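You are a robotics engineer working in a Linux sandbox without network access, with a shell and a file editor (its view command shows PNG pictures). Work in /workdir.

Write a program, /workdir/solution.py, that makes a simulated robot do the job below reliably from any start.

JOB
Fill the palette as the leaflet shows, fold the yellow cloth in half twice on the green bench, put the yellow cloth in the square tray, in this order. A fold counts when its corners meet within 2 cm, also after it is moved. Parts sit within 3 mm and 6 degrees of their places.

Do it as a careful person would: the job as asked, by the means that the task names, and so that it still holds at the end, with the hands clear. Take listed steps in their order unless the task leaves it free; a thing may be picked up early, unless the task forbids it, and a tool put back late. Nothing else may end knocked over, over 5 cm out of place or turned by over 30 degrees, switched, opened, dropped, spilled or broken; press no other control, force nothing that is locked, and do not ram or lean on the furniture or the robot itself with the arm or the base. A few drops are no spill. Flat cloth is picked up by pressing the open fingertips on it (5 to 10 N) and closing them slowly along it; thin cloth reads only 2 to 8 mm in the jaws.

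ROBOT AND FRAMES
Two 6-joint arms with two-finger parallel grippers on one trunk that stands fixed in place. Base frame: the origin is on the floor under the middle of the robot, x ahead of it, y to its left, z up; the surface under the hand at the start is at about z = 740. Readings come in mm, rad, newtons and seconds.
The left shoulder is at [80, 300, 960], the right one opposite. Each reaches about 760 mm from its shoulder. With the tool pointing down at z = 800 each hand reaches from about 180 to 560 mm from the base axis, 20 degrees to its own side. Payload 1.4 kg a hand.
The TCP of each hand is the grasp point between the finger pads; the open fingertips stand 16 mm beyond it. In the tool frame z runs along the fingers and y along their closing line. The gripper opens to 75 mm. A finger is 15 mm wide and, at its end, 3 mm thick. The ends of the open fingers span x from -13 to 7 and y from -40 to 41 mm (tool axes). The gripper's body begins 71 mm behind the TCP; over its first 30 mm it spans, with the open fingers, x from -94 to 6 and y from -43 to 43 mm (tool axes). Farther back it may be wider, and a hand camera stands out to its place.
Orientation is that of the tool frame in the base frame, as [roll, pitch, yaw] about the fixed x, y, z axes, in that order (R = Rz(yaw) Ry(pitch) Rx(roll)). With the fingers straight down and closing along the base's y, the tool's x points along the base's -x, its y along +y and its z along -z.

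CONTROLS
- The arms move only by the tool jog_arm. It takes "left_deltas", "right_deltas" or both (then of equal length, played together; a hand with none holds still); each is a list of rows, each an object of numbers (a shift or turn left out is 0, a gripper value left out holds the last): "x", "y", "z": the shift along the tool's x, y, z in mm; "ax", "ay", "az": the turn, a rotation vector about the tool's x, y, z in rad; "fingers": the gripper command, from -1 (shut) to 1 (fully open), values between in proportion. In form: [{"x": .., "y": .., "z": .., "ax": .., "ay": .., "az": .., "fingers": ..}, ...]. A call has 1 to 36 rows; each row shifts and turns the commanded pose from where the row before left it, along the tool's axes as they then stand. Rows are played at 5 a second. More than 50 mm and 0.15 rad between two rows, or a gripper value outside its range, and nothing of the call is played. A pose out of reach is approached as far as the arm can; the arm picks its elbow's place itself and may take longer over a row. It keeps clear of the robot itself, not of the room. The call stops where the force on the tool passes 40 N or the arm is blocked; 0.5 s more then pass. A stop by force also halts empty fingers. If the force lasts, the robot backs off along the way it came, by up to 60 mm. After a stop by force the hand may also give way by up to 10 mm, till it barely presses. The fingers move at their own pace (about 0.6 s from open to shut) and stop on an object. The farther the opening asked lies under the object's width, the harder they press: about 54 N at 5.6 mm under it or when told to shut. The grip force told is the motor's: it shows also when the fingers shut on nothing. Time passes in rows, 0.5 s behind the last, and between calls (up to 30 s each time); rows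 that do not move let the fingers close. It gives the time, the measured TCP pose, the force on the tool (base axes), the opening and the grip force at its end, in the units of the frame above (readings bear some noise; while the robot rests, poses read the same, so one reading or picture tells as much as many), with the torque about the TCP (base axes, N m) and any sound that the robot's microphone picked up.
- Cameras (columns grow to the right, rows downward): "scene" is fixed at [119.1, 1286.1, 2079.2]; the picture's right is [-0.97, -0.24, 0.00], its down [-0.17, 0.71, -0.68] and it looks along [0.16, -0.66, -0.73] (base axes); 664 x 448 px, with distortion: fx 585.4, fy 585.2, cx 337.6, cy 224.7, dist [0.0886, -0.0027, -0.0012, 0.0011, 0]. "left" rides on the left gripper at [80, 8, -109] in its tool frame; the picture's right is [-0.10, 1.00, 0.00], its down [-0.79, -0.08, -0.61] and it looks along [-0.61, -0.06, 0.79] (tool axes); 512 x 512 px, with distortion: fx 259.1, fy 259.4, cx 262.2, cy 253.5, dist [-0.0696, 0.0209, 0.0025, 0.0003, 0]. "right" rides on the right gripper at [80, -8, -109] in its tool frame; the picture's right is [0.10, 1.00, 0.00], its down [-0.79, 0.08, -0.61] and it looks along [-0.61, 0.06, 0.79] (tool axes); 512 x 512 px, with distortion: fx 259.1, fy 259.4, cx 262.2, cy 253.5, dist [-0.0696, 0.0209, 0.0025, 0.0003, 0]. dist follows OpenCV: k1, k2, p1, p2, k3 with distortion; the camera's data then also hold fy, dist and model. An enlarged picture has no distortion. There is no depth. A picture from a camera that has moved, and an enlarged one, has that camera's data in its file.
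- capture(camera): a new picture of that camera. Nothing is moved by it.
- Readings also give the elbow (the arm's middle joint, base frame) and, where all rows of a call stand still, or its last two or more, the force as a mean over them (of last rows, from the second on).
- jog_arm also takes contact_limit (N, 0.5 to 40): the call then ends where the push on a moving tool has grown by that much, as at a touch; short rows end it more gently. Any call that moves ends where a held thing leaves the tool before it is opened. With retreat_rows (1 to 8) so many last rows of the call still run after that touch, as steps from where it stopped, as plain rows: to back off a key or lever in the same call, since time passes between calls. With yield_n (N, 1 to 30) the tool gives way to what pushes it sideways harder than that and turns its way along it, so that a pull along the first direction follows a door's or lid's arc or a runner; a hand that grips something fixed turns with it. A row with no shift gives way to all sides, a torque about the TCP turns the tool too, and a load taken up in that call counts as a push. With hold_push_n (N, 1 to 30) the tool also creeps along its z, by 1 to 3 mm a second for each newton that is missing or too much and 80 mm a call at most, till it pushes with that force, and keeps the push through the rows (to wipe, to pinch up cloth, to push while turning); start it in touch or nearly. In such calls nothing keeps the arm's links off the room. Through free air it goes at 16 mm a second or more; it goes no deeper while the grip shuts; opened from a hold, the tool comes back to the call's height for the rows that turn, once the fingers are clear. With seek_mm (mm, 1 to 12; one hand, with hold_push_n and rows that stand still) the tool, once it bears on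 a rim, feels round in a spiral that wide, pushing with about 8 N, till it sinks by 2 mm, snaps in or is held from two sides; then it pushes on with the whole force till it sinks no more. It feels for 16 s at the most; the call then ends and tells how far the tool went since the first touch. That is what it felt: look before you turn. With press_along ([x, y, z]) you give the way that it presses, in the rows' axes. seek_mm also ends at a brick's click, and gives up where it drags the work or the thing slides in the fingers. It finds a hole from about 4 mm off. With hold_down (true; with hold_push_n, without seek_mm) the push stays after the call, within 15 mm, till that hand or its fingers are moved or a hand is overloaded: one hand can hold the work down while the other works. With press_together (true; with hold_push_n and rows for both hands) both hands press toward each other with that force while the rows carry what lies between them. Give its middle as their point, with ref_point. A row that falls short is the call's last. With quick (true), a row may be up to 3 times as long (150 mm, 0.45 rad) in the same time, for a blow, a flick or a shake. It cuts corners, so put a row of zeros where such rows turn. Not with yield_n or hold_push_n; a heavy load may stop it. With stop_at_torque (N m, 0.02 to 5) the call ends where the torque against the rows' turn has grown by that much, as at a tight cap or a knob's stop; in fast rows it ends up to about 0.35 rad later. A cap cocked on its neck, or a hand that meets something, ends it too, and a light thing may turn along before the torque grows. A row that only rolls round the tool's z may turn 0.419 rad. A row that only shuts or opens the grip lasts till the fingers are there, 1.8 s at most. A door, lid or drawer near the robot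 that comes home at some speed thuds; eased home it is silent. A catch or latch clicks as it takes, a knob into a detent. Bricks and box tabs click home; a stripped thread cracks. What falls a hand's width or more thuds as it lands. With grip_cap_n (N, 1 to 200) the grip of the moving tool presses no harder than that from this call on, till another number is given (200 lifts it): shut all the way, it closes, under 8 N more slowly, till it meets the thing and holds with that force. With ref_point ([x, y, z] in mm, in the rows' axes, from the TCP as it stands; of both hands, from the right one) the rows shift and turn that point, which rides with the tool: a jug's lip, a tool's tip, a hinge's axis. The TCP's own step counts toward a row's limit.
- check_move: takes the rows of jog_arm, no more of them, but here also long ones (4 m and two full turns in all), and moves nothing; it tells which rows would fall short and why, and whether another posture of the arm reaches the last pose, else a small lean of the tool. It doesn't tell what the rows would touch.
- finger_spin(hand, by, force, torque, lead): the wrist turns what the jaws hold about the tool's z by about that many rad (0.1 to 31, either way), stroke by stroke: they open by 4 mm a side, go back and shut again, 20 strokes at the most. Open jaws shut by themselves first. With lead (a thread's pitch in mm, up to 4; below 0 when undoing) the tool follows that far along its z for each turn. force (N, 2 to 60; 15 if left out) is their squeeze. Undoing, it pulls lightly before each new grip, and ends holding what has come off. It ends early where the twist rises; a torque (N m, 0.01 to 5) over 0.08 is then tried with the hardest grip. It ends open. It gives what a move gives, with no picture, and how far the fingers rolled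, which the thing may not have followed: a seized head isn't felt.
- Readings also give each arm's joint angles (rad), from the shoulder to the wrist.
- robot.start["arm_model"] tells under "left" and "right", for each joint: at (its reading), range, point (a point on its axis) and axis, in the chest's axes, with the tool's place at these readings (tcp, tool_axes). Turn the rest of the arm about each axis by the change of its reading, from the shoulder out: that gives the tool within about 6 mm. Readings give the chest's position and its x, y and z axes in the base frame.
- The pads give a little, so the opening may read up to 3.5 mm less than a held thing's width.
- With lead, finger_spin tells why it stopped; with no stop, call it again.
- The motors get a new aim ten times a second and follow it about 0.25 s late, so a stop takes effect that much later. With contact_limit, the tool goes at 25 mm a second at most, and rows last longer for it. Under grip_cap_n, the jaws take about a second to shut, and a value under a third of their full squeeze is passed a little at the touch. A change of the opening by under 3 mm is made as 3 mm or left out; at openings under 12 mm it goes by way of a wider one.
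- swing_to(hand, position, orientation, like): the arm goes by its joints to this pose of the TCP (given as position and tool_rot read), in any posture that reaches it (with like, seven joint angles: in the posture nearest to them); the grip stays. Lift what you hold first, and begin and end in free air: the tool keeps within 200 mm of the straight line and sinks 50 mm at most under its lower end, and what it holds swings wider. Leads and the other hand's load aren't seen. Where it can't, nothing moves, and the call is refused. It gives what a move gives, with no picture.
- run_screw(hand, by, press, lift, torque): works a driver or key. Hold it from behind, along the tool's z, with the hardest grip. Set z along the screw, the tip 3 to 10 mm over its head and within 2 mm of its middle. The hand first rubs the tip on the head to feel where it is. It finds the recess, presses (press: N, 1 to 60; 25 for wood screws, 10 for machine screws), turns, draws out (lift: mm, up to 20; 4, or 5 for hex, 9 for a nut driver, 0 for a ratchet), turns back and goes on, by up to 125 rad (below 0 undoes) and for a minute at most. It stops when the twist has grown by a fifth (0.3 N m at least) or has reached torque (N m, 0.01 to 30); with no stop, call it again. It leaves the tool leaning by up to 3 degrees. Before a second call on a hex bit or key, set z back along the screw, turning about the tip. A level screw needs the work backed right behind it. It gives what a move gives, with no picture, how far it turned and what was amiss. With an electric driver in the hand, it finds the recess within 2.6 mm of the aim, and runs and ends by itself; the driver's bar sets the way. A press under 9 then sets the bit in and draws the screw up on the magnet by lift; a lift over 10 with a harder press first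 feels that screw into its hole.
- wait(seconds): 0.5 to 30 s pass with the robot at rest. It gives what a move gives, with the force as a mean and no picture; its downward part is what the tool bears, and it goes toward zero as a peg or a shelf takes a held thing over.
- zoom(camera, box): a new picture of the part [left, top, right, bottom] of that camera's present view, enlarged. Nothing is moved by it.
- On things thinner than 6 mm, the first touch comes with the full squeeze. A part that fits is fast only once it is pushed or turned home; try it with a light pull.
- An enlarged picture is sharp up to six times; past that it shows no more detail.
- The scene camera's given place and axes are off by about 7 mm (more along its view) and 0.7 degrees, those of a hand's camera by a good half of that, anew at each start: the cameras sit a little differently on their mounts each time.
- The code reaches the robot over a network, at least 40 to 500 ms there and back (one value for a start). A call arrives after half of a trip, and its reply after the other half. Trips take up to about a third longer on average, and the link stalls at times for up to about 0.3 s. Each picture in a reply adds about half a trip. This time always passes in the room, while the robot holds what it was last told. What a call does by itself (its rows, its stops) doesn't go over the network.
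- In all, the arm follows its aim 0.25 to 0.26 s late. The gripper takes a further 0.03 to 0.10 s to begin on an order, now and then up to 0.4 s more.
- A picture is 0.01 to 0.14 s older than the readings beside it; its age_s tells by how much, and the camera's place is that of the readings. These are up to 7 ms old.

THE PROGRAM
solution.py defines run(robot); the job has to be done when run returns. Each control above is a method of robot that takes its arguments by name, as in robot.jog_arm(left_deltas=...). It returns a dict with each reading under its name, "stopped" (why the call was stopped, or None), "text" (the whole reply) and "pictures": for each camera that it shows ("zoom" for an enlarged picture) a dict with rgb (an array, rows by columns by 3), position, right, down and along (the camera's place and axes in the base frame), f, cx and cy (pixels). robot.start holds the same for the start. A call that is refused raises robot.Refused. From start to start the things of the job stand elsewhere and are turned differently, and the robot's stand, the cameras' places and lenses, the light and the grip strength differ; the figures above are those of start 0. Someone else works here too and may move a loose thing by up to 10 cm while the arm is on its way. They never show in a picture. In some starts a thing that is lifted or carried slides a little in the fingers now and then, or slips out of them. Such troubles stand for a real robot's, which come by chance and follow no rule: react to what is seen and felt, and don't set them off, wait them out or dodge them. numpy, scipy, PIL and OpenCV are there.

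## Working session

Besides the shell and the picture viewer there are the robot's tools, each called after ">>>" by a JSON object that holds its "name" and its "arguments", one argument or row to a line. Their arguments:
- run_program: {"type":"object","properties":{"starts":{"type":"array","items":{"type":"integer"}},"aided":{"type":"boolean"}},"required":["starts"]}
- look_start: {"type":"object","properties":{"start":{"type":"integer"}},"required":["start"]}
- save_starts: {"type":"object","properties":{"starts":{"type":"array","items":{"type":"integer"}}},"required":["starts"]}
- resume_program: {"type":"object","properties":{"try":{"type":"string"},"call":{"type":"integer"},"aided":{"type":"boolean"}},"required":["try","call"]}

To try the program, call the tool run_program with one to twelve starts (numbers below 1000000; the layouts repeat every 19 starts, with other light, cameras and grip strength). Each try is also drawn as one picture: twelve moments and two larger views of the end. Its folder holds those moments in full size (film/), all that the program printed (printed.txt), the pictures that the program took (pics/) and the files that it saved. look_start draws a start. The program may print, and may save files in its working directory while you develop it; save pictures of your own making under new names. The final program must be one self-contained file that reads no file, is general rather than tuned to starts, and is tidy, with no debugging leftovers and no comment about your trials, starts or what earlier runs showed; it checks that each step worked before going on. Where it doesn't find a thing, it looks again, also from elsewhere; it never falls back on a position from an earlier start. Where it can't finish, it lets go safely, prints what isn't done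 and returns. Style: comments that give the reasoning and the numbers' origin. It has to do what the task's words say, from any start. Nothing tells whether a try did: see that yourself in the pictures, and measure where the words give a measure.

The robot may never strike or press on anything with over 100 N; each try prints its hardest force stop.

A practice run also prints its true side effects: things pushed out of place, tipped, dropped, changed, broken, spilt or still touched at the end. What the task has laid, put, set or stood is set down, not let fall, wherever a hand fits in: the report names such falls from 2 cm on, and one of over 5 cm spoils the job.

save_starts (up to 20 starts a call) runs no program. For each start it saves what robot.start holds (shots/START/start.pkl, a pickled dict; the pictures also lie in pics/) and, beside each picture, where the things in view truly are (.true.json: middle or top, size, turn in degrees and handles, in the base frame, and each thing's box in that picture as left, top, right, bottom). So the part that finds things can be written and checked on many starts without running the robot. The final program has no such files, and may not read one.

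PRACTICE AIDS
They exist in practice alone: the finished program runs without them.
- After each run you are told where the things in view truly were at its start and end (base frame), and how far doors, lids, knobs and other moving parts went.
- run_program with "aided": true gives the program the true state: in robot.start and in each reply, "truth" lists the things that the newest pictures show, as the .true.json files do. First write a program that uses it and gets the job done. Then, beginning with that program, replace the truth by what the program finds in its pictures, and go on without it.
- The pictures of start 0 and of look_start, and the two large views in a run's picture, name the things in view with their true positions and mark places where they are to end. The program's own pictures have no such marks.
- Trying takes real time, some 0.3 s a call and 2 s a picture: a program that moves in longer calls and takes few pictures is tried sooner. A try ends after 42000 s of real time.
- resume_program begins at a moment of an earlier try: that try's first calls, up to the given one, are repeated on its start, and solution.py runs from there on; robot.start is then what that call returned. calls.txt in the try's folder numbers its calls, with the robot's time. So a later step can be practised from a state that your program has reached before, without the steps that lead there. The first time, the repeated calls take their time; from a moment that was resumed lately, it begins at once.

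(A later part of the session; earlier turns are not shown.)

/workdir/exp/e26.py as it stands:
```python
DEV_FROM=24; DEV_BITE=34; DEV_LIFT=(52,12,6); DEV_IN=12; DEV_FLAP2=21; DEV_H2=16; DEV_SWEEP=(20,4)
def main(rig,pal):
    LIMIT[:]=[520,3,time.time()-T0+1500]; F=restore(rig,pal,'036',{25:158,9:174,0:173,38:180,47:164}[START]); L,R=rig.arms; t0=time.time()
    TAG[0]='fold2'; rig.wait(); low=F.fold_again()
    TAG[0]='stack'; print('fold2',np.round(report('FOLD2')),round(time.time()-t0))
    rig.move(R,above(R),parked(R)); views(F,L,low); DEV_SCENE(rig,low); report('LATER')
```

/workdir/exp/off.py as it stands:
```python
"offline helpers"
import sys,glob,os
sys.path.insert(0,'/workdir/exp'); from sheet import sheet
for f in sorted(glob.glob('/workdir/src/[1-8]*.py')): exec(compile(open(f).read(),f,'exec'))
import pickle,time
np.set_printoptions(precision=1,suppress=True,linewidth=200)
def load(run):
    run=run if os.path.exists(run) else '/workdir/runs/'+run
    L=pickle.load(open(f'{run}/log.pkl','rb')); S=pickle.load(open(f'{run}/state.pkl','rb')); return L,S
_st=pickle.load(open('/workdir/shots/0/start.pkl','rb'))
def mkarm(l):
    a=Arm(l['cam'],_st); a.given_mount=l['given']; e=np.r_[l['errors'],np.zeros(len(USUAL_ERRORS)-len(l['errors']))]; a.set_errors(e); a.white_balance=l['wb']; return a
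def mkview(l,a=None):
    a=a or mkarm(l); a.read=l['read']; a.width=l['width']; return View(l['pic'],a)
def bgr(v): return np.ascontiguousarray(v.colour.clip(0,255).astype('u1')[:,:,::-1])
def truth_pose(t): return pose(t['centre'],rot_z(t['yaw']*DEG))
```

View /workdir/v/a.png

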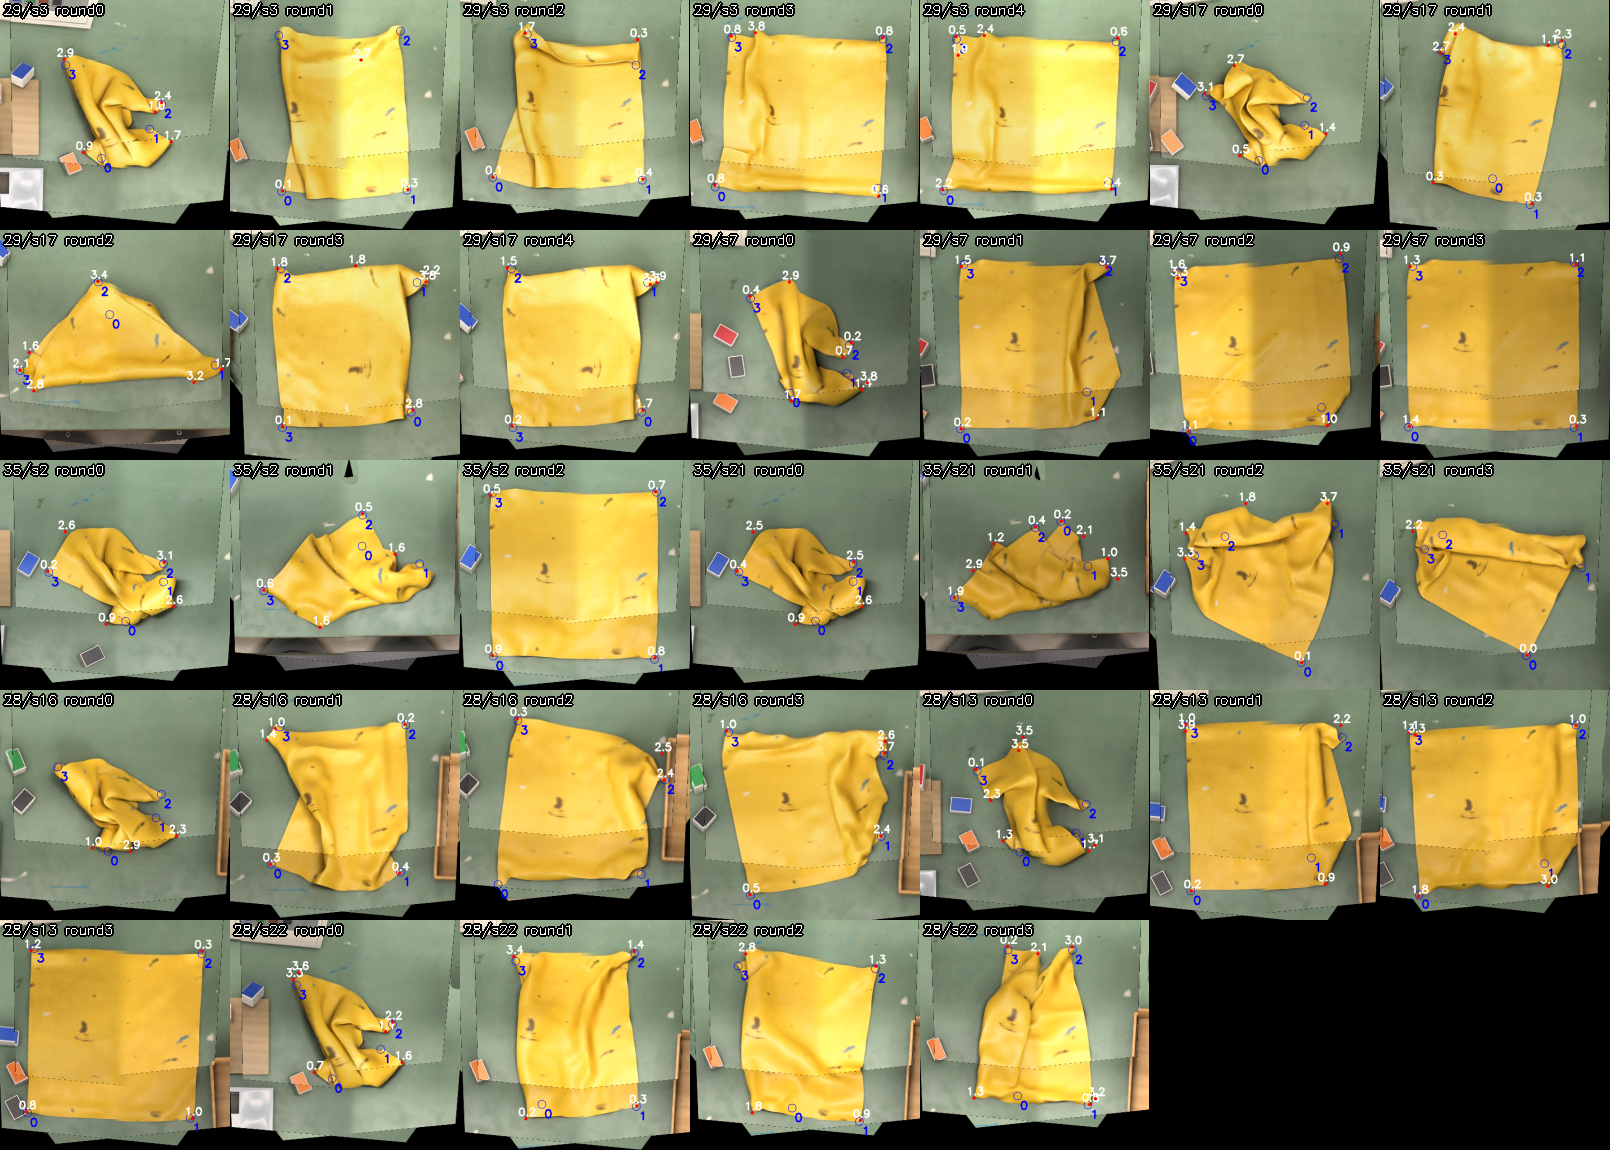

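```bash
cd /workdir
cat > exp/cue.py <<'E'
exec(open('/workdir/exp/off.py').read())
import re
out=[]
for r in sorted(glob.glob('/workdir/runs/02[89]_*')+glob.glob('/workdir/runs/03[3-6]_*')):
    if not os.path.exists(r+'/log.pkl'): continue
    try: L,S=load(r)
    except Exception: continue
    for n in map(int,re.findall(r' log (\d+) t',open(r+'/notes.txt').read())):
        if n>len(L) or not L[n-1]['tag'].startswith('round') or L[n-1]['truth']['yellow cloth']['lies_open']<0.55: continue
        out.append((r[14:],L[n-1]['tag'],L[n-4:n]))
pickle.dump(out,open('/workdir/cal/open_states.pkl','wb')); print(len(out))
E
python3 exp/cue.py; cat src/20_view.py | sed -n 1,110p
```

```text
67


# ------------------------------------------------------------------ pictures

# A finger as two convex parts (tool axes, y from its pad outward), and the outline of the hand's
# body as its camera sees it; both measured on pictures of one hand taken by the other.
FINGER = [np.array([[6, 0, 16], [6, 2.5, 16], [-4, 0, 16], [-4, 2.5, 16], [8, 0, -10], [8, 6.5, -10],
                    [-25, 0, -10], [-25, 6.5, -10]], float),
          np.array([[8, 0, -10], [8, 6.5, -10], [-25, 0, -10], [-25, 6.5, -10], [10, 0, -68], [10, 30, -68],
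                    [-85, 0, -68], [-85, 30, -68]], float)]
BODY_OUTLINE = np.array([[x, y, z] for x in (6, -85) for y in (-58, 58) for z in (-72, -115)], float)


class View:
    """A picture of a hand's camera with its lens and its true pose."""

    def __init__(self, picture, arm):
        self.rgb = picture["rgb"]
        self.focal = np.array([picture["f"], picture.get("fy", picture["f"])], float)
        self.centre = np.array([picture["cx"], picture["cy"]], float)
        self.dist = np.array(picture.get("dist", np.zeros(5)), float)
        self.arm, self.read, self.width = arm, arm.read, arm.width
        self.colour = self.rgb * arm.white_balance

    @property
    def pose(self):
        return self.arm.true_of(self.read) @ self.arm.mount

    def pixels(self, local):
        """Pixels of points that are given in the camera's frame."""
        depth = np.maximum(local[..., 2], 1.0)
        x, y = local[..., 0] / depth, local[..., 1] / depth
        k1, k2, p1, p2, k3 = self.dist
        r = np.minimum(x * x + y * y, 4.0)
        gain = 1 + r * (k1 + r * (k2 + r * k3))
        bent = [x * gain + 2 * p1 * x * y + p2 * (r + 2 * x * x), y * gain + p1 * (r + 2 * y * y) + 2 * p2 * x * y]
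        return np.stack(bent, -1) * self.focal + self.centre

    def project(self, points):
        return self.pixels(apply(inverse(self.pose), points))

    def local_rays(self, pixels):
        K = np.array([[self.focal[0], 0, self.centre[0]], [0, self.focal[1], self.centre[1]], [0, 0, 1]])
        flat = cv2.undistortPointsIter(np.array(pixels, float).reshape(-1, 1, 2), K, self.dist, None, None,
                                       (cv2.TERM_CRITERIA_COUNT, 12, 0)).reshape(-1, 2)
        return np.column_stack([flat, np.ones(len(flat))]).reshape(np.shape(pixels)[:-1] + (3,))

    def on_plane(self, pixels, z):
        T = self.pose
        rays = self.local_rays(pixels) @ T[:3, :3].T
        return T[:3, 3] + rays * (z - T[2, 3]) / np.minimum(rays[..., 2:], -0.05)

    def inside(self, pixels, margin=2):
        return np.all((pixels > margin) & (pixels < np.array(self.rgb.shape[1::-1]) - 1 - margin), axis=-1)

    def silhouette(self, local, margin):
        """Mask of the convex hull of points in the camera's frame, grown by `margin` pixels."""
        mask = np.zeros(self.rgb.shape[:2], np.uint8)
        hull = cv2.convexHull(np.clip(self.pixels(local), -5000, 5000).round().astype(np.int32))
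        cv2.fillConvexPoly(mask, hull, 1)
        cv2.polylines(mask, [hull], True, 1, max(1, int(round(2 * margin))))
        return mask > 0

    def clear_of_hand(self, margin=1.5):
        """Mask of the pixels that the camera's own hand doesn't hide; the margin is in mm."""
        to_camera = inverse(self.arm.mount)
        parts = [BODY_OUTLINE] + [(part + [0, self.width / 2, 0]) * [1, side, 1] for part in FINGER for side in (-1, 1)]
        return ~np.any([self.silhouette(apply(to_camera, part), margin * self.focal[0] / 140) for part in parts], axis=0)

    def from_above(self, image, grid, z):
        """An image of this view as it lies on a level plane; 0 where the view doesn't reach."""
        pixels = self.project(grid.points(z)).astype(np.float32)
        return cv2.remap(image.astype(np.float32), pixels[..., 0], pixels[..., 1], cv2.INTER_LINEAR)


class Grid:
    """A map of the bench: columns run along the base's x, rows along its y."""

    def __init__(self, low, high, cell):
        self.low, self.cell = np.array(low[:2], float), cell
        self.shape = tuple(np.ceil((np.array(high[:2]) - self.low) / cell).astype(int)[::-1] + 1)

    def points(self, z):
        rows, columns = np.indices(self.shape)
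        return np.dstack([self.low[0] + columns * self.cell, self.low[1] + rows * self.cell, np.full(self.shape, z)])

    def place(self, cells):
        """Base x, y of (column, row)."""
        return self.low + np.asarray(cells, float) * self.cell

    def cells(self, points):
        return (np.asarray(points, float)[..., :2] - self.low) / self.cell

    def sample(self, image, points):
        return sample(image, self.cells(points))


def sample(image, pixels):
    return ndimage.map_coordinates(np.asarray(image, np.float32), [pixels[..., 1], pixels[..., 0]], order=1, mode="nearest")


def blur(image, sigma):
    return cv2.GaussianBlur(np.asarray(image, np.float32), (0, 0), sigma)


def rectangle_edges(middle, half, z, spacing):
    """Points along a level rectangle's sides, clear of its corners, and their outward normals."""
    points, normals = [], []
    for axis in (0, 1):
        for sign in (-1, 1):
```

```bash
cd /workdir; wc -l src/*.py exp/common.py exp/dev.py exp/cl.py exp/e22.py exp/e26.py; cat src/70_fold.py
```

```text
   355 src/10_base.py
   163 src/20_view.py
   246 src/30_calib.py
   219 src/35_bench.py
   225 src/40_pans.py
   317 src/45_fill.py
    49 src/50_tray.py
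   188 src/60_clothsee.py
   481 src/70_fold.py
    50 exp/common.py
    79 exp/dev.py
    28 exp/cl.py
    56 exp/e22.py
     6 exp/e26.py
  2462 total


# ------------------------------------------------------------------ spreading and folding the cloth

PRESS = 7.0   # N, within the 5 to 10 that flat cloth needs
BEYOND = 6.0  # the outer finger stands on the bench this far beyond the cloth, and ploughs its rim into the jaws
ASIDE = 25.0  # an edge is held this far from its corner
FLAP = 30.0   # so much cloth goes into the jaws, and lies ahead of them once it has unrolled
LAYER = 1.0   # the cloth's thickness under a finger
ONE_LAYER = 2.85  # a loop of one layer reads 1.6 to 2.8 mm in the jaws
PARTINGS = np.array([level(angle) for angle in np.pi / 2 + 0.15 * np.arange(-8, 9)])
# More lean toward the other hand, and lean away from the robot.
EASINGS = sorted(((lean, out) for lean in np.arange(-5, 8) / 10 for out in np.arange(10) / 10), key=lambda easing: abs(easing[0]) + easing[1])


def extents(arm, T):
    """How far a hand, its wrist and its shoulder reach toward the other arm's side, for each of the PARTINGS."""
    wrist = apply(arm.read_of(T), -WRIST_TO_TCP)
    along = arm.side * np.vstack([apply(T, hand_points(42)), wrist, arm.base]) @ PARTINGS.T
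    along[-2:] -= 75  # with a gap of 35 mm, the wrists stay 10 mm farther apart than the robot demands
    return -along.min(0)


class Hold:
    """Where the fingertips are to stand at an end of the cloth, and along which heading the jaws close there."""

    def __init__(self, end, turn):
        """At a flat corner they plough the edge that leaves its diagonal at `turn`; anything else they take from both sides."""
        self.end = end
        self.lean = self.floor = None  # the hand's lean, and the fingertips' height as read on the bench
        if end.flat:
            self.opening, self.aside, self.across = 36.0, ASIDE, heading(end.inward) - turn
            self.tips = end.point + level(heading(end.inward) + turn) * self.aside + level(self.across) * (self.opening / 2 - BEYOND)
        else:
            self.opening, self.aside, self.across = 44.0, 13.0, heading(end.inward) + np.pi / 2
            self.tips = end.point + end.inward * self.aside

    def moved_by(self, view):
        """How far from its place a picture from close by shows the end; None if it isn't there."""
        end = self.end
        last = outermost(view, end.point + UP * end.height, -end.inward, 32)
        if last is not None and not end.flat:
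            places = yellow_near(view, last, 36) - last
            aside = places[places @ end.inward < 17] @ level(self.across)
            last = last + level(self.across) * (aside.min() + aside.max()) / 2
            self.opening = np.clip(np.ptp(aside) + 14, 34, 56)
        return None if last is None else at_height(last - end.point, 0)


class Folder:
    """Spreads the cloth between palette and tray, folds it twice and lays it in the tray."""

    def __init__(self, rig, palette):
        self.rig, self.palette = rig, palette
        self.bench = self.tray = self.tray_home = self.cloth = None
        self.place = None  # the middle of the spread cloth
        self.hem = None    # the x of the folded cloth's near edge
        self.line = None   # the y midway between the hands that hold it
        self.holds = {}
        self.used = []     # places where the jaws have just let go of the cloth

    # ---- making room

    def make_room(self):
        """Chooses where the cloth is to lie, and slides the tray to the right of that place."""
        for _ in range(3):
            bench = self.bench = survey(self.rig, self.palette)
            self.tray = find_tray(bench.views)
            self.tray_home = self.tray if self.tray_home is None else self.tray_home
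            points = bench.grid.points(BENCH)
            self.hem = max(bench.near + 35, 285)  # nearer than that, a hand's camera meets the robot
            x, y = points[..., 0], points[..., 1]
            off_tray = np.abs(apply(inverse(self.tray), points)[..., :2]).max(2) > TRAY_HALF + 25
            board = ndimage.binary_opening(bench.wood & off_tray & (bench.to_cloth > 12), iterations=4)
            left_end = y[(bench.palette | board) & (x > 240) & (x < self.hem + SIDE) & (y > 0)].min(initial=400)
            # The tray's middle stays 50 mm from the bench's end, which pictures show up to 15 mm too far out.
            last, apart = bench.right_end + 65, TRAY_HALF + 75 + SIDE / 2
            middle = min(left_end - SIDE / 2 - 10, np.clip(last + apart, 30, 50))
            # Where the leaflet stands close, the open cloth has to lie nearer than the folded one.
            far = bench.far[abs(y[:, 0] - middle) < SIDE / 2].min()
            self.place = np.array([np.clip(far - SIDE - 10, max(bench.near + 35, 245), self.hem) + SIDE / 2, middle, BENCH])
            goal = pose([self.hem + 86, max(last, min(middle - apart, self.tray[1, 3])), TRAY_FLOOR])
            note('room', self.place, 'tray', self.tray[:3, 3], round(heading(self.tray[:3, 0]), 2), 'goal', goal[:3, 3], 'true', TRUTH['square tray']['centre'], 'end', round(bench.right_end))
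            if norm(goal[:3, 3] - self.tray[:3, 3]) < 20 and abs(heading(self.tray[:3, 0])) < 0.12:
                return
            slide_tray(self.rig, bench, self.tray, goal)
        raise Disturbed("the tray doesn't make way")

    # ---- taking hold

    def ways_to(self, arm, hold):
        """The poses, each with its cost, in which the fingers come down on a hold beside the palette and the tray."""
        ways = []
        for turn in (0, 0.2, -0.2) if hold.end.flat else (0, 0.3, -0.3, 0.6, -0.6, 0.9, -0.9):
            for cost, T in stances(self.bench, arm, hold.tips, hold.across + turn):
                fingers = apply(T, finger_points(hold.opening))
                on_palette = within(*apply(inverse(self.palette), fingers).T[:2], np.add(PALETTE_HALF, 3))
                on_wall = abs(np.abs(apply(inverse(self.tray), fingers)[:, :2]).max(1) - TRAY_HALF + 3) < 8
                if not (on_palette | on_wall).any():
                    ways.append((cost + 0.9 * abs(turn), T))
        return ways

    def grips_for(self, holds):
        """The cheapest stances ({arm: pose}) for two holds ({arm: Hold}) that leave a gap between the hands, or None."""
        costs, poses = [], []
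        for arm, hold in holds.items():
            # Each hand has to face the other's hold, or the edge between them twists.
            line = unit(holds[self.rig.other(arm)].tips - hold.tips)
            ways = [(cost, T) for cost, T in self.ways_to(arm, hold) if level(yaw_of(T)) @ line > -0.2]
            costs.append([cost for cost, _ in ways])
            poses.append([T for _, T in ways])
        if not all(poses):
            return None
        reach = [np.array([extents(arm, T) for T in each]) for arm, each in zip(holds, poses)]
        cost = np.add.outer(*costs)
        cost[(reach[0][:, None] + reach[1][None]).min(2) > -35] = np.inf
        best = np.unravel_index(cost.argmin(), cost.shape)
        return {arm: each[index] for arm, each, index in zip(holds, poses, best)} if cost[best] < np.inf else None

    def pairs(self):
        """Pairs of ends, the likeliest neighbouring corners first: (holds, 1 if the cloth lies on the robot's side of them, else -1)."""
        cloth, pairs = self.cloth, []
        ends = cloth.ends()
        for left, right in ((a, b) for a in ends for b in ends if a.point[1] > b.point[1] + 60):
            line = right.point - left.point
            beyond = np.mean((cloth.points - left.point) @ np.cross(UP, line) > 0)
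            # Neighbours are at most a side apart, and have most of the cloth on one side of their line.
            cost = 3.5 * max(0, min(beyond, 1 - beyond) - 0.2) + 4 * (norm(line) > SIDE + 25) - norm(line) / 180
            cost += 1.2 * max(0, abs(heading(line) + np.pi / 2) - 0.4)
            # A pleat or twist that was held only falls out when the cloth hangs from its other ends.
            cost += sum(0.9 * any(norm(end.point - point) < 70 for point in self.used) - end.merit for end in (left, right))
            way = 1 if beyond < 0.5 else -1
            pairs.append((cost, {self.rig.left: Hold(left, way * np.pi / 4), self.rig.right: Hold(right, -way * np.pi / 4)}, way))
        return [pair[1:] for pair in sorted(pairs, key=lambda pair: pair[0])]

    def catch(self, arm, T, hold):
        """Pinches an end of the cloth, after a close look at it, till the jaws hold it."""
        rig = self.rig
        for attempt in range(3):
            rig.move(arm, above(arm, BENCH + 40, T), opening=hold.opening)
            moved = hold.moved_by(rig.look(arm, hold.end.point, 140))
            note('  sight', arm.name, hold.end.flat, hold.end.point, moved, 'true', min(own() - hold.end.point, key=norm), 'log', len(LOG) - 1)
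            if moved is None:
                self.used.append(hold.end.point)
                raise Disturbed("the cloth isn't where it was")
            T, hold.end.point = eased(arm, shifted(T, moved)), hold.end.point + moved
            pinch(rig, arm, T, hold.opening, PRESS)
            slid, w0 = tips_of(arm.pose) - tips_of(T), arm.width
            hold.floor = tips_of(arm.pose)[2]
            rig.play({arm: [above(arm, BENCH + 22, arm.pose)]}, step=10)
            note('  pinch', arm.name, 'slid', slid, 'w', w0, arm.width, 'lean', round(np.arccos(-T[2, 2]), 2), 'yaw', round(yaw_of(T) / DEG), 'held', min(apply(inverse(arm.pose), own()), key=norm))
            if arm.width > 1.2:
                hold.lean = np.arcsin(T[:3, 2] @ level(yaw_of(T)))
                self.holds[arm] = hold
                return
            rig.fingers([arm], 30, 2)
            rig.move(arm, above(arm, BENCH + 40, arm.pose), step=15)
            T, hold.opening = shifted(T, (level(hold.across) if hold.end.flat else hold.end.inward) * 3), hold.opening + 6
        raise Disturbed("the jaws don't catch the cloth")

    def take(self, grips, holds):
        """Brings the hands in from their own sides, and takes both holds, the doubtful one first."""
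        wide = {arm: arm.within_reach(shifted(T, [0, arm.side * 50, 110])) for arm, T in grips.items()}
        self.rig.move_both({arm: [above(arm), wide[arm], above(arm, BENCH + 70, T)] for arm, T in grips.items()}, opening=40)
        self.holds = {}
        for arm in sorted(grips, key=lambda arm: holds[arm].end.flat):
            self.catch(arm, grips[arm], holds[arm])

    def let_go(self, arms, opening=30):
        self.rig.fingers(arms, opening, 2)
        self.rig.move_both({arm: [above(arm, tips_of(arm.pose)[2] + 45, arm.pose)] for arm in arms}, step=20)

    def put_down(self):
        """After a mishap: lowers what the hands still hold onto the middle of the bench, and lets go of it."""
        rig = self.rig
        holding = [arm for arm in rig.arms if arm.opening == 0 and arm.width > 0.3 and tips_of(arm.pose)[2] > BENCH + 60]
        if holding:
            half = np.clip(self.span() / 2, 90, 120) if len(holding) == 2 else 0
            if len(holding) == 1:
                idle = rig.other(holding[0])
                rig.move(idle, above(idle), parked(idle), opening=40)
            rig.play({arm: [leaning(arm, self.place + [x, arm.side * half, up], -arm.side * (np.pi / 2 if half else 0), 0.03)
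                            for x, up in ((-100, 240), (60, 25))] for arm in holding}, step=30)
        self.let_go(rig.arms)

    def span(self):
        return norm(tips_of(self.rig.left.pose) - tips_of(self.rig.right.pose))

    def holding(self, arm, tips, along=0.0):
        """A hand's pose with the cloth between it and the other one; the held edge is square to the heading `along`."""
        for more, out in EASINGS:
            T = on_tips(tips, rot_y(-out) @ hand_down(along - arm.side * np.pi / 2, max(self.holds[arm].lean, 0.1) + more))
            if self.bench.allows(arm, T, BENCH + 38, 0.05, 0) and extents(arm, T)[len(PARTINGS) // 2] + arm.side * self.line < -17:
                return T
        raise Disturbed("the cloth's place is out of reach")

    def carry(self, half, *stations, step=25, **options):
        """Both hands go through stations (x, height over the bench), `half` to each side of the line."""
        self.rig.move_both({arm: [self.holding(arm, np.array([x, self.line + arm.side * half, BENCH + up])) for x, up in stations]
                            for arm in self.rig.arms}, step=step, loaded=True, **options)
        if min(arm.width for arm in self.rig.arms) < 0.3:
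            raise Disturbed("the cloth slipped out of a hand")

    def hang(self, x):
        """Lifts the cloth clear of the bench and draws its held edge out; gives half the distance between the hands."""
        rig, holds = self.rig, self.holds.values()
        self.line = self.place[1] - sum(arm.side * hold.aside for arm, hold in self.holds.items()) / 2
        # Between two flat corners the edge's length is known, and it needn't be pulled taut.
        slack = SIDE - norm(np.subtract(*[hold.end.point for hold in holds]))
        most = (self.span() + max(0, slack)) / 2 + 2 if all(hold.end.flat for hold in holds) else SIDE / 2
        half = most if slack < 20 and most < SIDE / 2 else max(80, self.span() / 2 - 8)
        middle = np.mean([tips_of(arm.pose) for arm in rig.arms], axis=0)
        rig.move_both({arm: [above(arm, BENCH + 70, arm.pose)] for arm in rig.arms}, step=25)
        self.carry(half, (np.clip(middle[0], 330, 430), 190), (x, SIDE + 5), step=35)
        # The joints give about 1.5 mm a newton, so hands that stay 5 mm behind pull with some 3 N.
        while half - self.span() / 2 < 5.5 and half < most:
            half = min(half + 13, most)
            self.carry(half, (x, SIDE + 5))
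        report('  hang'); note('  half', round(self.span() / 2), round(most))
        return min(half, self.span() / 2 + 1)

    # ---- spreading

    def swing(self, half, hem, way, *stations):
        """Swings the hanging cloth down away from the robot (way 1) or toward it, so that it trails out flat behind x = hem."""
        self.carry(half, (hem - way * 30, 310), step=35)
        self.rig.wait(0.5)
        # A hem that touches down steeply or slowly may roll under.
        self.carry(half, *[(hem + way * along, up) for along, up in ((60, 275), *stations)], step=45, quick=True)

    def lay_out(self, half, way):
        """Lays all of the hanging cloth down, and lets go; a far hem is kept within easy reach."""
        hem = self.place[0] - SIDE / 2 if way > 0 else min(self.place[0] + SIDE / 2, 565)
        self.swing(half, hem, way, (190, 150), (250, 65))
        self.carry(half, (hem + way * 280, 30), step=30)
        report('  laid')
        self.used = [tips_of(arm.pose) for arm in self.rig.arms]
< truncated lines 254-279 >
...t, 35, 6) for along, out in ((-outward, -onward), (onward, outward))]
            note('   sight', arm.name, 'tip', tip, 'edges', edges, 'true', min(own(), key=lambda p: norm(p - tip) + p[2]), 'log', len(LOG) - 1)
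            hem, side = (tip if edge is None else edge for edge in edges)
            corners[arm] = at_height(hem + outward * ((side - hem) @ outward), BENCH)
        return corners

    def over_hem(self, corners, half, *stations, step=20):
        """Both hands take their corners through stations (distance behind the hem's corners, height over the bench)."""
        left, right = self.rig.arms
        along = heading(corners[left] - corners[right]) - np.pi / 2
        middle = (corners[left] + corners[right]) / 2
        paths = {arm: [self.holding(arm, at_height(middle, hold.floor) + rot_z(along) @ [behind, arm.side * half, up], along)
                       for behind, up in stations] for arm, hold in self.holds.items()}
        self.rig.move_both(paths, step=step)
        return {arm: path[-1] for arm, path in paths.items()}

    def lay_hem(self, half):
        """Lays the lower half of the hanging cloth away from the robot, and comes back over it; gives the hem's corners or None."""
        arms, hem = self.rig.arms, self.hem
        self.swing(half, hem, 1, (160, 155))
        self.carry(half, (hem + 215, 100), (hem + 185, 112), (hem + 148, 110), step=24)
        report('  back')
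        corners = self.sight_hem({arm: np.array([hem + 5, self.place[1] + arm.side * SIDE / 2, BENCH]) for arm in arms}, 60)
        if corners is None:
            note('  no hem'); return None
        line = corners[arms[0]] - corners[arms[1]]
        if abs(norm(line) - SIDE) > 18 or abs(line[0]) > 55:
            note('  bad hem', line); return None
        # Cloth doesn't slide on cloth, so the fold has to roll to its place while the upper half is still in the air.
        self.over_hem(corners, half, (95, 98), (57, 74))
        report('  near')
        return self.sight_hem(corners, 36) or corners

    def fold_once(self, half):
        """Lays the lower half of the hanging cloth on the bench and the upper half onto it; tells whether it could."""
        rig = self.rig
        for _ in range(2):
            corners = self.lay_hem(half)
            if corners:
                break
            self.carry(half, (self.hem + 140, 200), (self.hem + 20, SIDE + 20), step=35)
            rig.wait(1.0)
        else:
            return False
        rig.settle(self.over_hem(corners, half, (FLAP + 6, 44), (DEV_FLAP, DEV_H), step=14), 2, 2)
        tips = [at_height(tips_of(arm.pose), hold.floor) for arm, hold in self.holds.items()]
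        report('  over'); note('   tips', [tips_of(arm.pose) for arm in rig.arms], 'corners', list(corners.values()), 'floor', [round(self.holds[a].floor) for a in rig.arms]); [rig.look(arm, corners[arm] + [20, 0, 0], 170) for arm in rig.arms]
        self.let_go(rig.arms)
        report('DROPPED'); [rig.look(arm, corners[arm] + [20, 0, 0], 170) for arm in rig.arms]
        # The rim sticks where it lands, and leaves a ridge; pressed at four places, that gives way toward the rim.
        across, middle = unit(corners[rig.left] - corners[rig.right]), np.mean(tips, axis=0)
        pats = {arm: leaning(arm, at_height(middle, hold.floor) + across * arm.side * DEV_PAT - np.cross(across, UP) * DEV_NEARER, heading(across) - np.pi / 2) for arm, hold in self.holds.items()}
        rig.move_both({arm: [shifted(T, UP * up) for up in (55, 28)] for arm, T in pats.items()}, opening=70)
        rig.play({arm: [shifted(T, -UP * 3)] for arm, T in pats.items()}, step=10, loaded=True)
        report('  patting'); note('   tips', [tips_of(arm.pose) for arm in rig.arms], [arm.force for arm in rig.arms])
        rig.play({arm: [shifted(T, UP * 55)] for arm, T in pats.items()}, step=20)
        return True

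    # ---- the second fold, and the tray

    def sideways(self, arm, tips, way, pitch=0.0, lean=0.0):
        """A hand's pose with the jaws closing along `way`, and pitched toward it; more, or leant outward, where the reach needs it."""
        for more, out in EASINGS:
            T = pitched(on_tips(tips, hand_down(heading(way) - np.pi / 2, lean + out)), way, pitch + arm.side * more)
            if more >= 0 and self.bench.allows(arm, T, BENCH + 30, 0.05, 24):
                return T
        raise Disturbed("a point is out of reach")

    def ploughing(self, arm, rim, way, opening):
        """The level stance from which a hand ploughs a rim, leant outward as far as the whole stroke needs."""
        for lean, turn in sorted(((lean, turn) for lean in np.arange(17) / 20 for turn in np.arange(3) * -0.15), key=lambda each: each[0] - 1.5 * each[1]):
            closing = level(heading(way) + turn)
            T = on_tips(rim + closing * (opening / 2 - BEYOND + 6 * turn), hand_down(heading(closing) - np.pi / 2, lean))
            # Under the push, the hand may give some millimetres toward the robot.
            stroke = [pitched(shifted(T, closing * go + [give, 0, up]), -closing, tilt)
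                      for give in (-5, 1) for go, up, tilt in ((-3, -5, 0.05), (-3, 12, 0.05), (opening / 4, 0, 0.17))]
            if all(self.bench.allows(arm, each, BENCH + 25, 0.04, opening) for each in stroke):
                return T
        raise Disturbed("the cloth's rim is out of reach")

    def plough(self, arm, rim, way, opening, layers, least):
        """Takes all layers at a place on the cloth's right edge, till the jaws read `least`; `way` points into the cloth."""
        rig = self.rig
        sag = UP * 6 * (arm is rig.left)  # reaching right across the bench, a hand hangs that much lower than it reads
        for _ in range(3):
            rig.move(arm, above(arm, BENCH + 45, self.ploughing(arm, rim, way, opening)), opening=opening)
            seen = outermost(rig.look(arm, rim, 200), rim + sag, -way, 40, 8)
            if seen is None:
                raise Disturbed("the cloth isn't where it was")
            note('  rim', arm.name, rim, seen - rim, 'log', len(LOG) - 1); before = own()
            rim = rim + way * ((seen - rim) @ way)
            T = self.ploughing(arm, rim + sag, way, opening)
            pinch(rig, arm, T, opening, PRESS + 2, level(yaw_of(T) + np.pi / 2), LAYER * layers)
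            note('  PLOUGH', opening, 'slid', tips_of(arm.pose) - tips_of(T), 'w', arm.width, 'lean', round(np.arccos(-T[2, 2]), 2), round(yaw_of(T), 2), (own() - before).astype(int).tolist())
            pressed = tips_of(arm.pose)
            rig.play({arm: [above(arm, pressed[2] + 16, pitched(arm.pose, way, -0.1 * (arm is rig.right)))]}, step=10)
            if arm.width > least:
                return pressed
            self.let_go([arm])
            opening += 4
        raise Disturbed("the jaws don't catch the cloth")

    def sight_rim(self, corner, way):
        """The places in the air of the near right corner, and of the rim 30 and 55 mm beyond it, from two pictures."""
        rig, arm, far, views = self.rig, self.rig.right, np.cross(way, UP), []
        for pitch, back in ((-0.3, 25), (-0.7, 50)):
            rig.move(arm, self.sideways(arm, corner + far * 50 - way * back + UP * 60, way, pitch, 0.25))
            views.append(rig.look(arm, corner + far * 25 + UP * 10, 190))

        def meet(point, *search):
            for _ in range(2):
                lasts = [outermost(view, point, *search) for view in views]
                if any(last is None for last in lasts):
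                    raise Disturbed("the cloth isn't where it was")
                point = crossing(list(zip(views, lasts)))[0]
            return point

        corner = meet(corner + (far + way + UP) * 10, -unit(way + far), 60)
        return [corner] + [meet(corner + far * along + (way + UP) * 5, -way, 45, 3) for along in (30, 55)]

    def scoop(self, corner, way):
        """The right hand slides a finger under the raised rim and along it, and takes both layers by their faces.

        Gives the fingertips' distance from the corner along the rim.
        """
        rig, arm = self.rig, self.rig.right
        corner, site, entry = self.sight_rim(corner, way)
        C = own()[IDX]; note('   corner', corner, 'true', C[3], C[2], 'site', site, 'entry', entry, 'left', tips_of(rig.left.pose), 'log', len(LOG) - 2)

        def shovel(rim, inside, z, opening=40):
            """The pose with the lower fingertip at a height, and so far inside a point of the rim."""
            T = self.sideways(arm, at_height(rim + way * inside, z + 15), way, -0.7, 0.25)
            return shifted(T, T[:3, 1] * (opening / 2 + 1.5) - UP * 15)

        rig.move(arm, shovel(entry, -14, BENCH + 16), step=15)
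        rig.settle({arm: shovel(entry, -14, BENCH + 16)}, 1.5, 2)
        # Where the rim is high, the finger goes on under it and comes up; its face rises by 1.2 mm a mm.
        rig.play({arm: [shovel(entry, -14, BENCH + 2), shovel(entry, DEV_IN, BENCH + 2), shovel(site, DEV_IN, BENCH + 2)]}, step=7)
        report('  slid'); note('   tips', tips_of(arm.pose) - tips_of(shovel(site, DEV_IN, BENCH + 2))); rig.look(arm, site, 130)
        z = max(BENCH + 6, site[2] - 1.2 * DEV_IN)
        for opening in (40, 24, 12, 0):
            rig.play({arm: [shovel(site, DEV_IN, z, opening)]}, step=5, opening=opening)
        rig.fingers([arm], 0, 2)
        report('  gripped w %.1f' % arm.width); note('   held', DEV_HELD(arm), 'tips', tips_of(arm.pose)); rig.look(arm, site, 130)
        if arm.width < 1.2:
            raise Disturbed("the jaws don't catch the cloth")
        return norm(site - corner)

    def fold_again(self):
        """Turns the right half of the doubled cloth over onto the left half, like a page.

        A pinch at the corners would take the top layer only. So the left hand lifts the fold's end,
        where the layers are one, and the right hand gets under both.
        """
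        rig, frame = self.rig, self.cloth.frame()
        left, right = rig.arms
        way = unit(frame[2] + frame[3] - frame[0] - frame[1])
        far = np.cross(way, UP)
        rig.move_both({right: [above(right), self.sideways(right, frame[0] - way * 130 + far * 40 + UP * 110, way, -0.7)],
                       left: [above(left), self.sideways(left, frame[1] + way * 110 + UP * 110, way)]}, opening=40)
        rig.move(left, self.sideways(left, frame[1] - far * 22 + UP * 90, way))
        pressed = self.plough(left, frame[1] - far * DEV_FROM, way, DEV_BITE, 2, 1.2)
        # Pitched to the left, this hand makes room for the other one.
        lifted = [self.sideways(left, pressed + (way * DEV_LIFT[1] - far * DEV_LIFT[2] + UP * DEV_LIFT[0]) * share, way, pitch, 0.2) for share, pitch in ((0.5, 0.3), (0.8, 0.9), (1, 0.9))]
        rig.move(left, *lifted, step=15)
        rig.settle({left: lifted[-1]}, 4, 1)
        report('  lift')
        aside = self.scoop(frame[0], way)
        starts = {arm: at_height(tips_of(arm.pose), BENCH) for arm in rig.arms}
        apart = norm(tips_of(left.pose) - tips_of(right.pose)) - 4
        # Where each hand's fingertips have to end, from the lower corners, and how it is pitched and leant at start and end.
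        ends = {right: far * aside - way * DEV_FLAP2, left: far * (aside + apart) - way * (DEV_BITE - 10) + UP * 4}
        turns = {right: np.array([(-0.7, 0.2), (-0.1, 0.3)]), left: np.array([(0.9, 0.15), (0.9, 0.05)])}
        lower = frame[3]; note('   aside', round(aside), 'apart', round(apart), 'lower', lower)

        def over(short, up):
            share = 1 - short / (SIDE - 40)
            return {arm: self.sideways(arm, start + share * (lower + ends[arm] - start) + UP * up, way,
                                       *turns[arm][0] + min(1, 1.25 * share) * (turns[arm][1] - turns[arm][0])) for arm, start in starts.items()}

        def go(*stations, step=22):
            rig.move_both({arm: [over(*station)[arm] for station in stations] for arm in rig.arms}, step=step)
            if min(left.width, right.width) < 1:
                raise Disturbed("the cloth slipped out of a hand")

        go((245, 66), step=15); report('  up'); note('   held', DEV_HELD(right)); rig.look(right, tips_of(right.pose) - far * 20, 200)
        # The fold rolls only one way, so the page stays slack till the lower corners have been seen.
        go((195, 100), (135, 115), (90, 106), (58, 85))
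        seen = outermost(rig.look(right, lower, 200), lower + UP * 4, unit(way - far), 50)
        report('  close'); note('   held', DEV_HELD(right), 'seen', seen); DEV_SCENE(rig, lower)
        lower = lower if seen is None else at_height(seen, BENCH)
        go((32, 58), (12, 34), (0, DEV_H2), step=12)
        rig.settle(over(0, DEV_H2), 2.5, 1)
        report('  over'); note('   tips', [tips_of(arm.pose) for arm in rig.arms], 'held', DEV_HELD(right)); rig.look(right, lower, 160); DEV_SCENE(rig, lower)
        # The left hand draws back along its fingers, which unrolls the loop that it held.
        rig.fingers([left], 24, 2)
        rig.move(left, shifted(left.pose, UP * 10 - left.pose[:3, 2] * 45), shifted(left.pose, UP * 70 + way * 85), step=14); report('  left off')
        # The border in the right jaws stands upright; the hind finger strokes it down.
        T = right.pose
        rig.move(right, shifted(T, way * 14), step=7, opening=32); report('  open'); rig.look(right, lower, 160)
        rig.move(right, shifted(T, way * (16 + DEV_SWEEP[0]) - UP * DEV_SWEEP[1]), step=8); report('  swept'); rig.look(right, lower, 160)
        rig.move_both({arm: [above(arm, BENCH + 60, arm.pose), above(arm, BENCH + 100, shifted(arm.pose, way * arm.side * 30))] for arm in rig.arms}, step=25)
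        return lower

    def put_in_tray(self):
        """Takes the folded cloth by its last fold, where no corner is, and draws it over the tray's wall."""
        rig, arm, frame = self.rig, self.rig.right, self.cloth.frame()
        way, across = unit(frame[2] + frame[3] - frame[0] - frame[1]), self.tray[:3, 1]
        rig.move_both({rig.left: [above(rig.left), parked(rig.left)], arm: [above(arm), self.sideways(arm, (frame[0] + frame[1]) / 2 + UP * 110, way)]})
        self.plough(arm, (frame[0] + frame[1]) / 2, way, 46, 4, 5.6)
        start = at_height(tips_of(arm.pose), BENCH)
        rig.move(arm, self.sideways(arm, start - way * 10 + UP * 35, way), step=15)
        report('  lifted'); scene_at(rig, start, 380)
        stations = [(TRAY_HALF + 40, 50), (TRAY_HALF - 20, 55), (-35, 45), (-58, 15)]
        rig.move(arm, *[self.sideways(arm, self.tray[:3, 3] + across * along + UP * up, across) for along, up in stations[:2]], step=22)
        report('  wall')
        rig.move(arm, *[self.sideways(arm, self.tray[:3, 3] + across * along + UP * up, across) for along, up in stations[2:]], step=16)
        report('  laid'); note('   tips', tips_of(arm.pose), 'tray', self.tray[:3, 3], TRUTH['square tray']['centre'], 'w', arm.width)
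        self.let_go([arm], 26)
```

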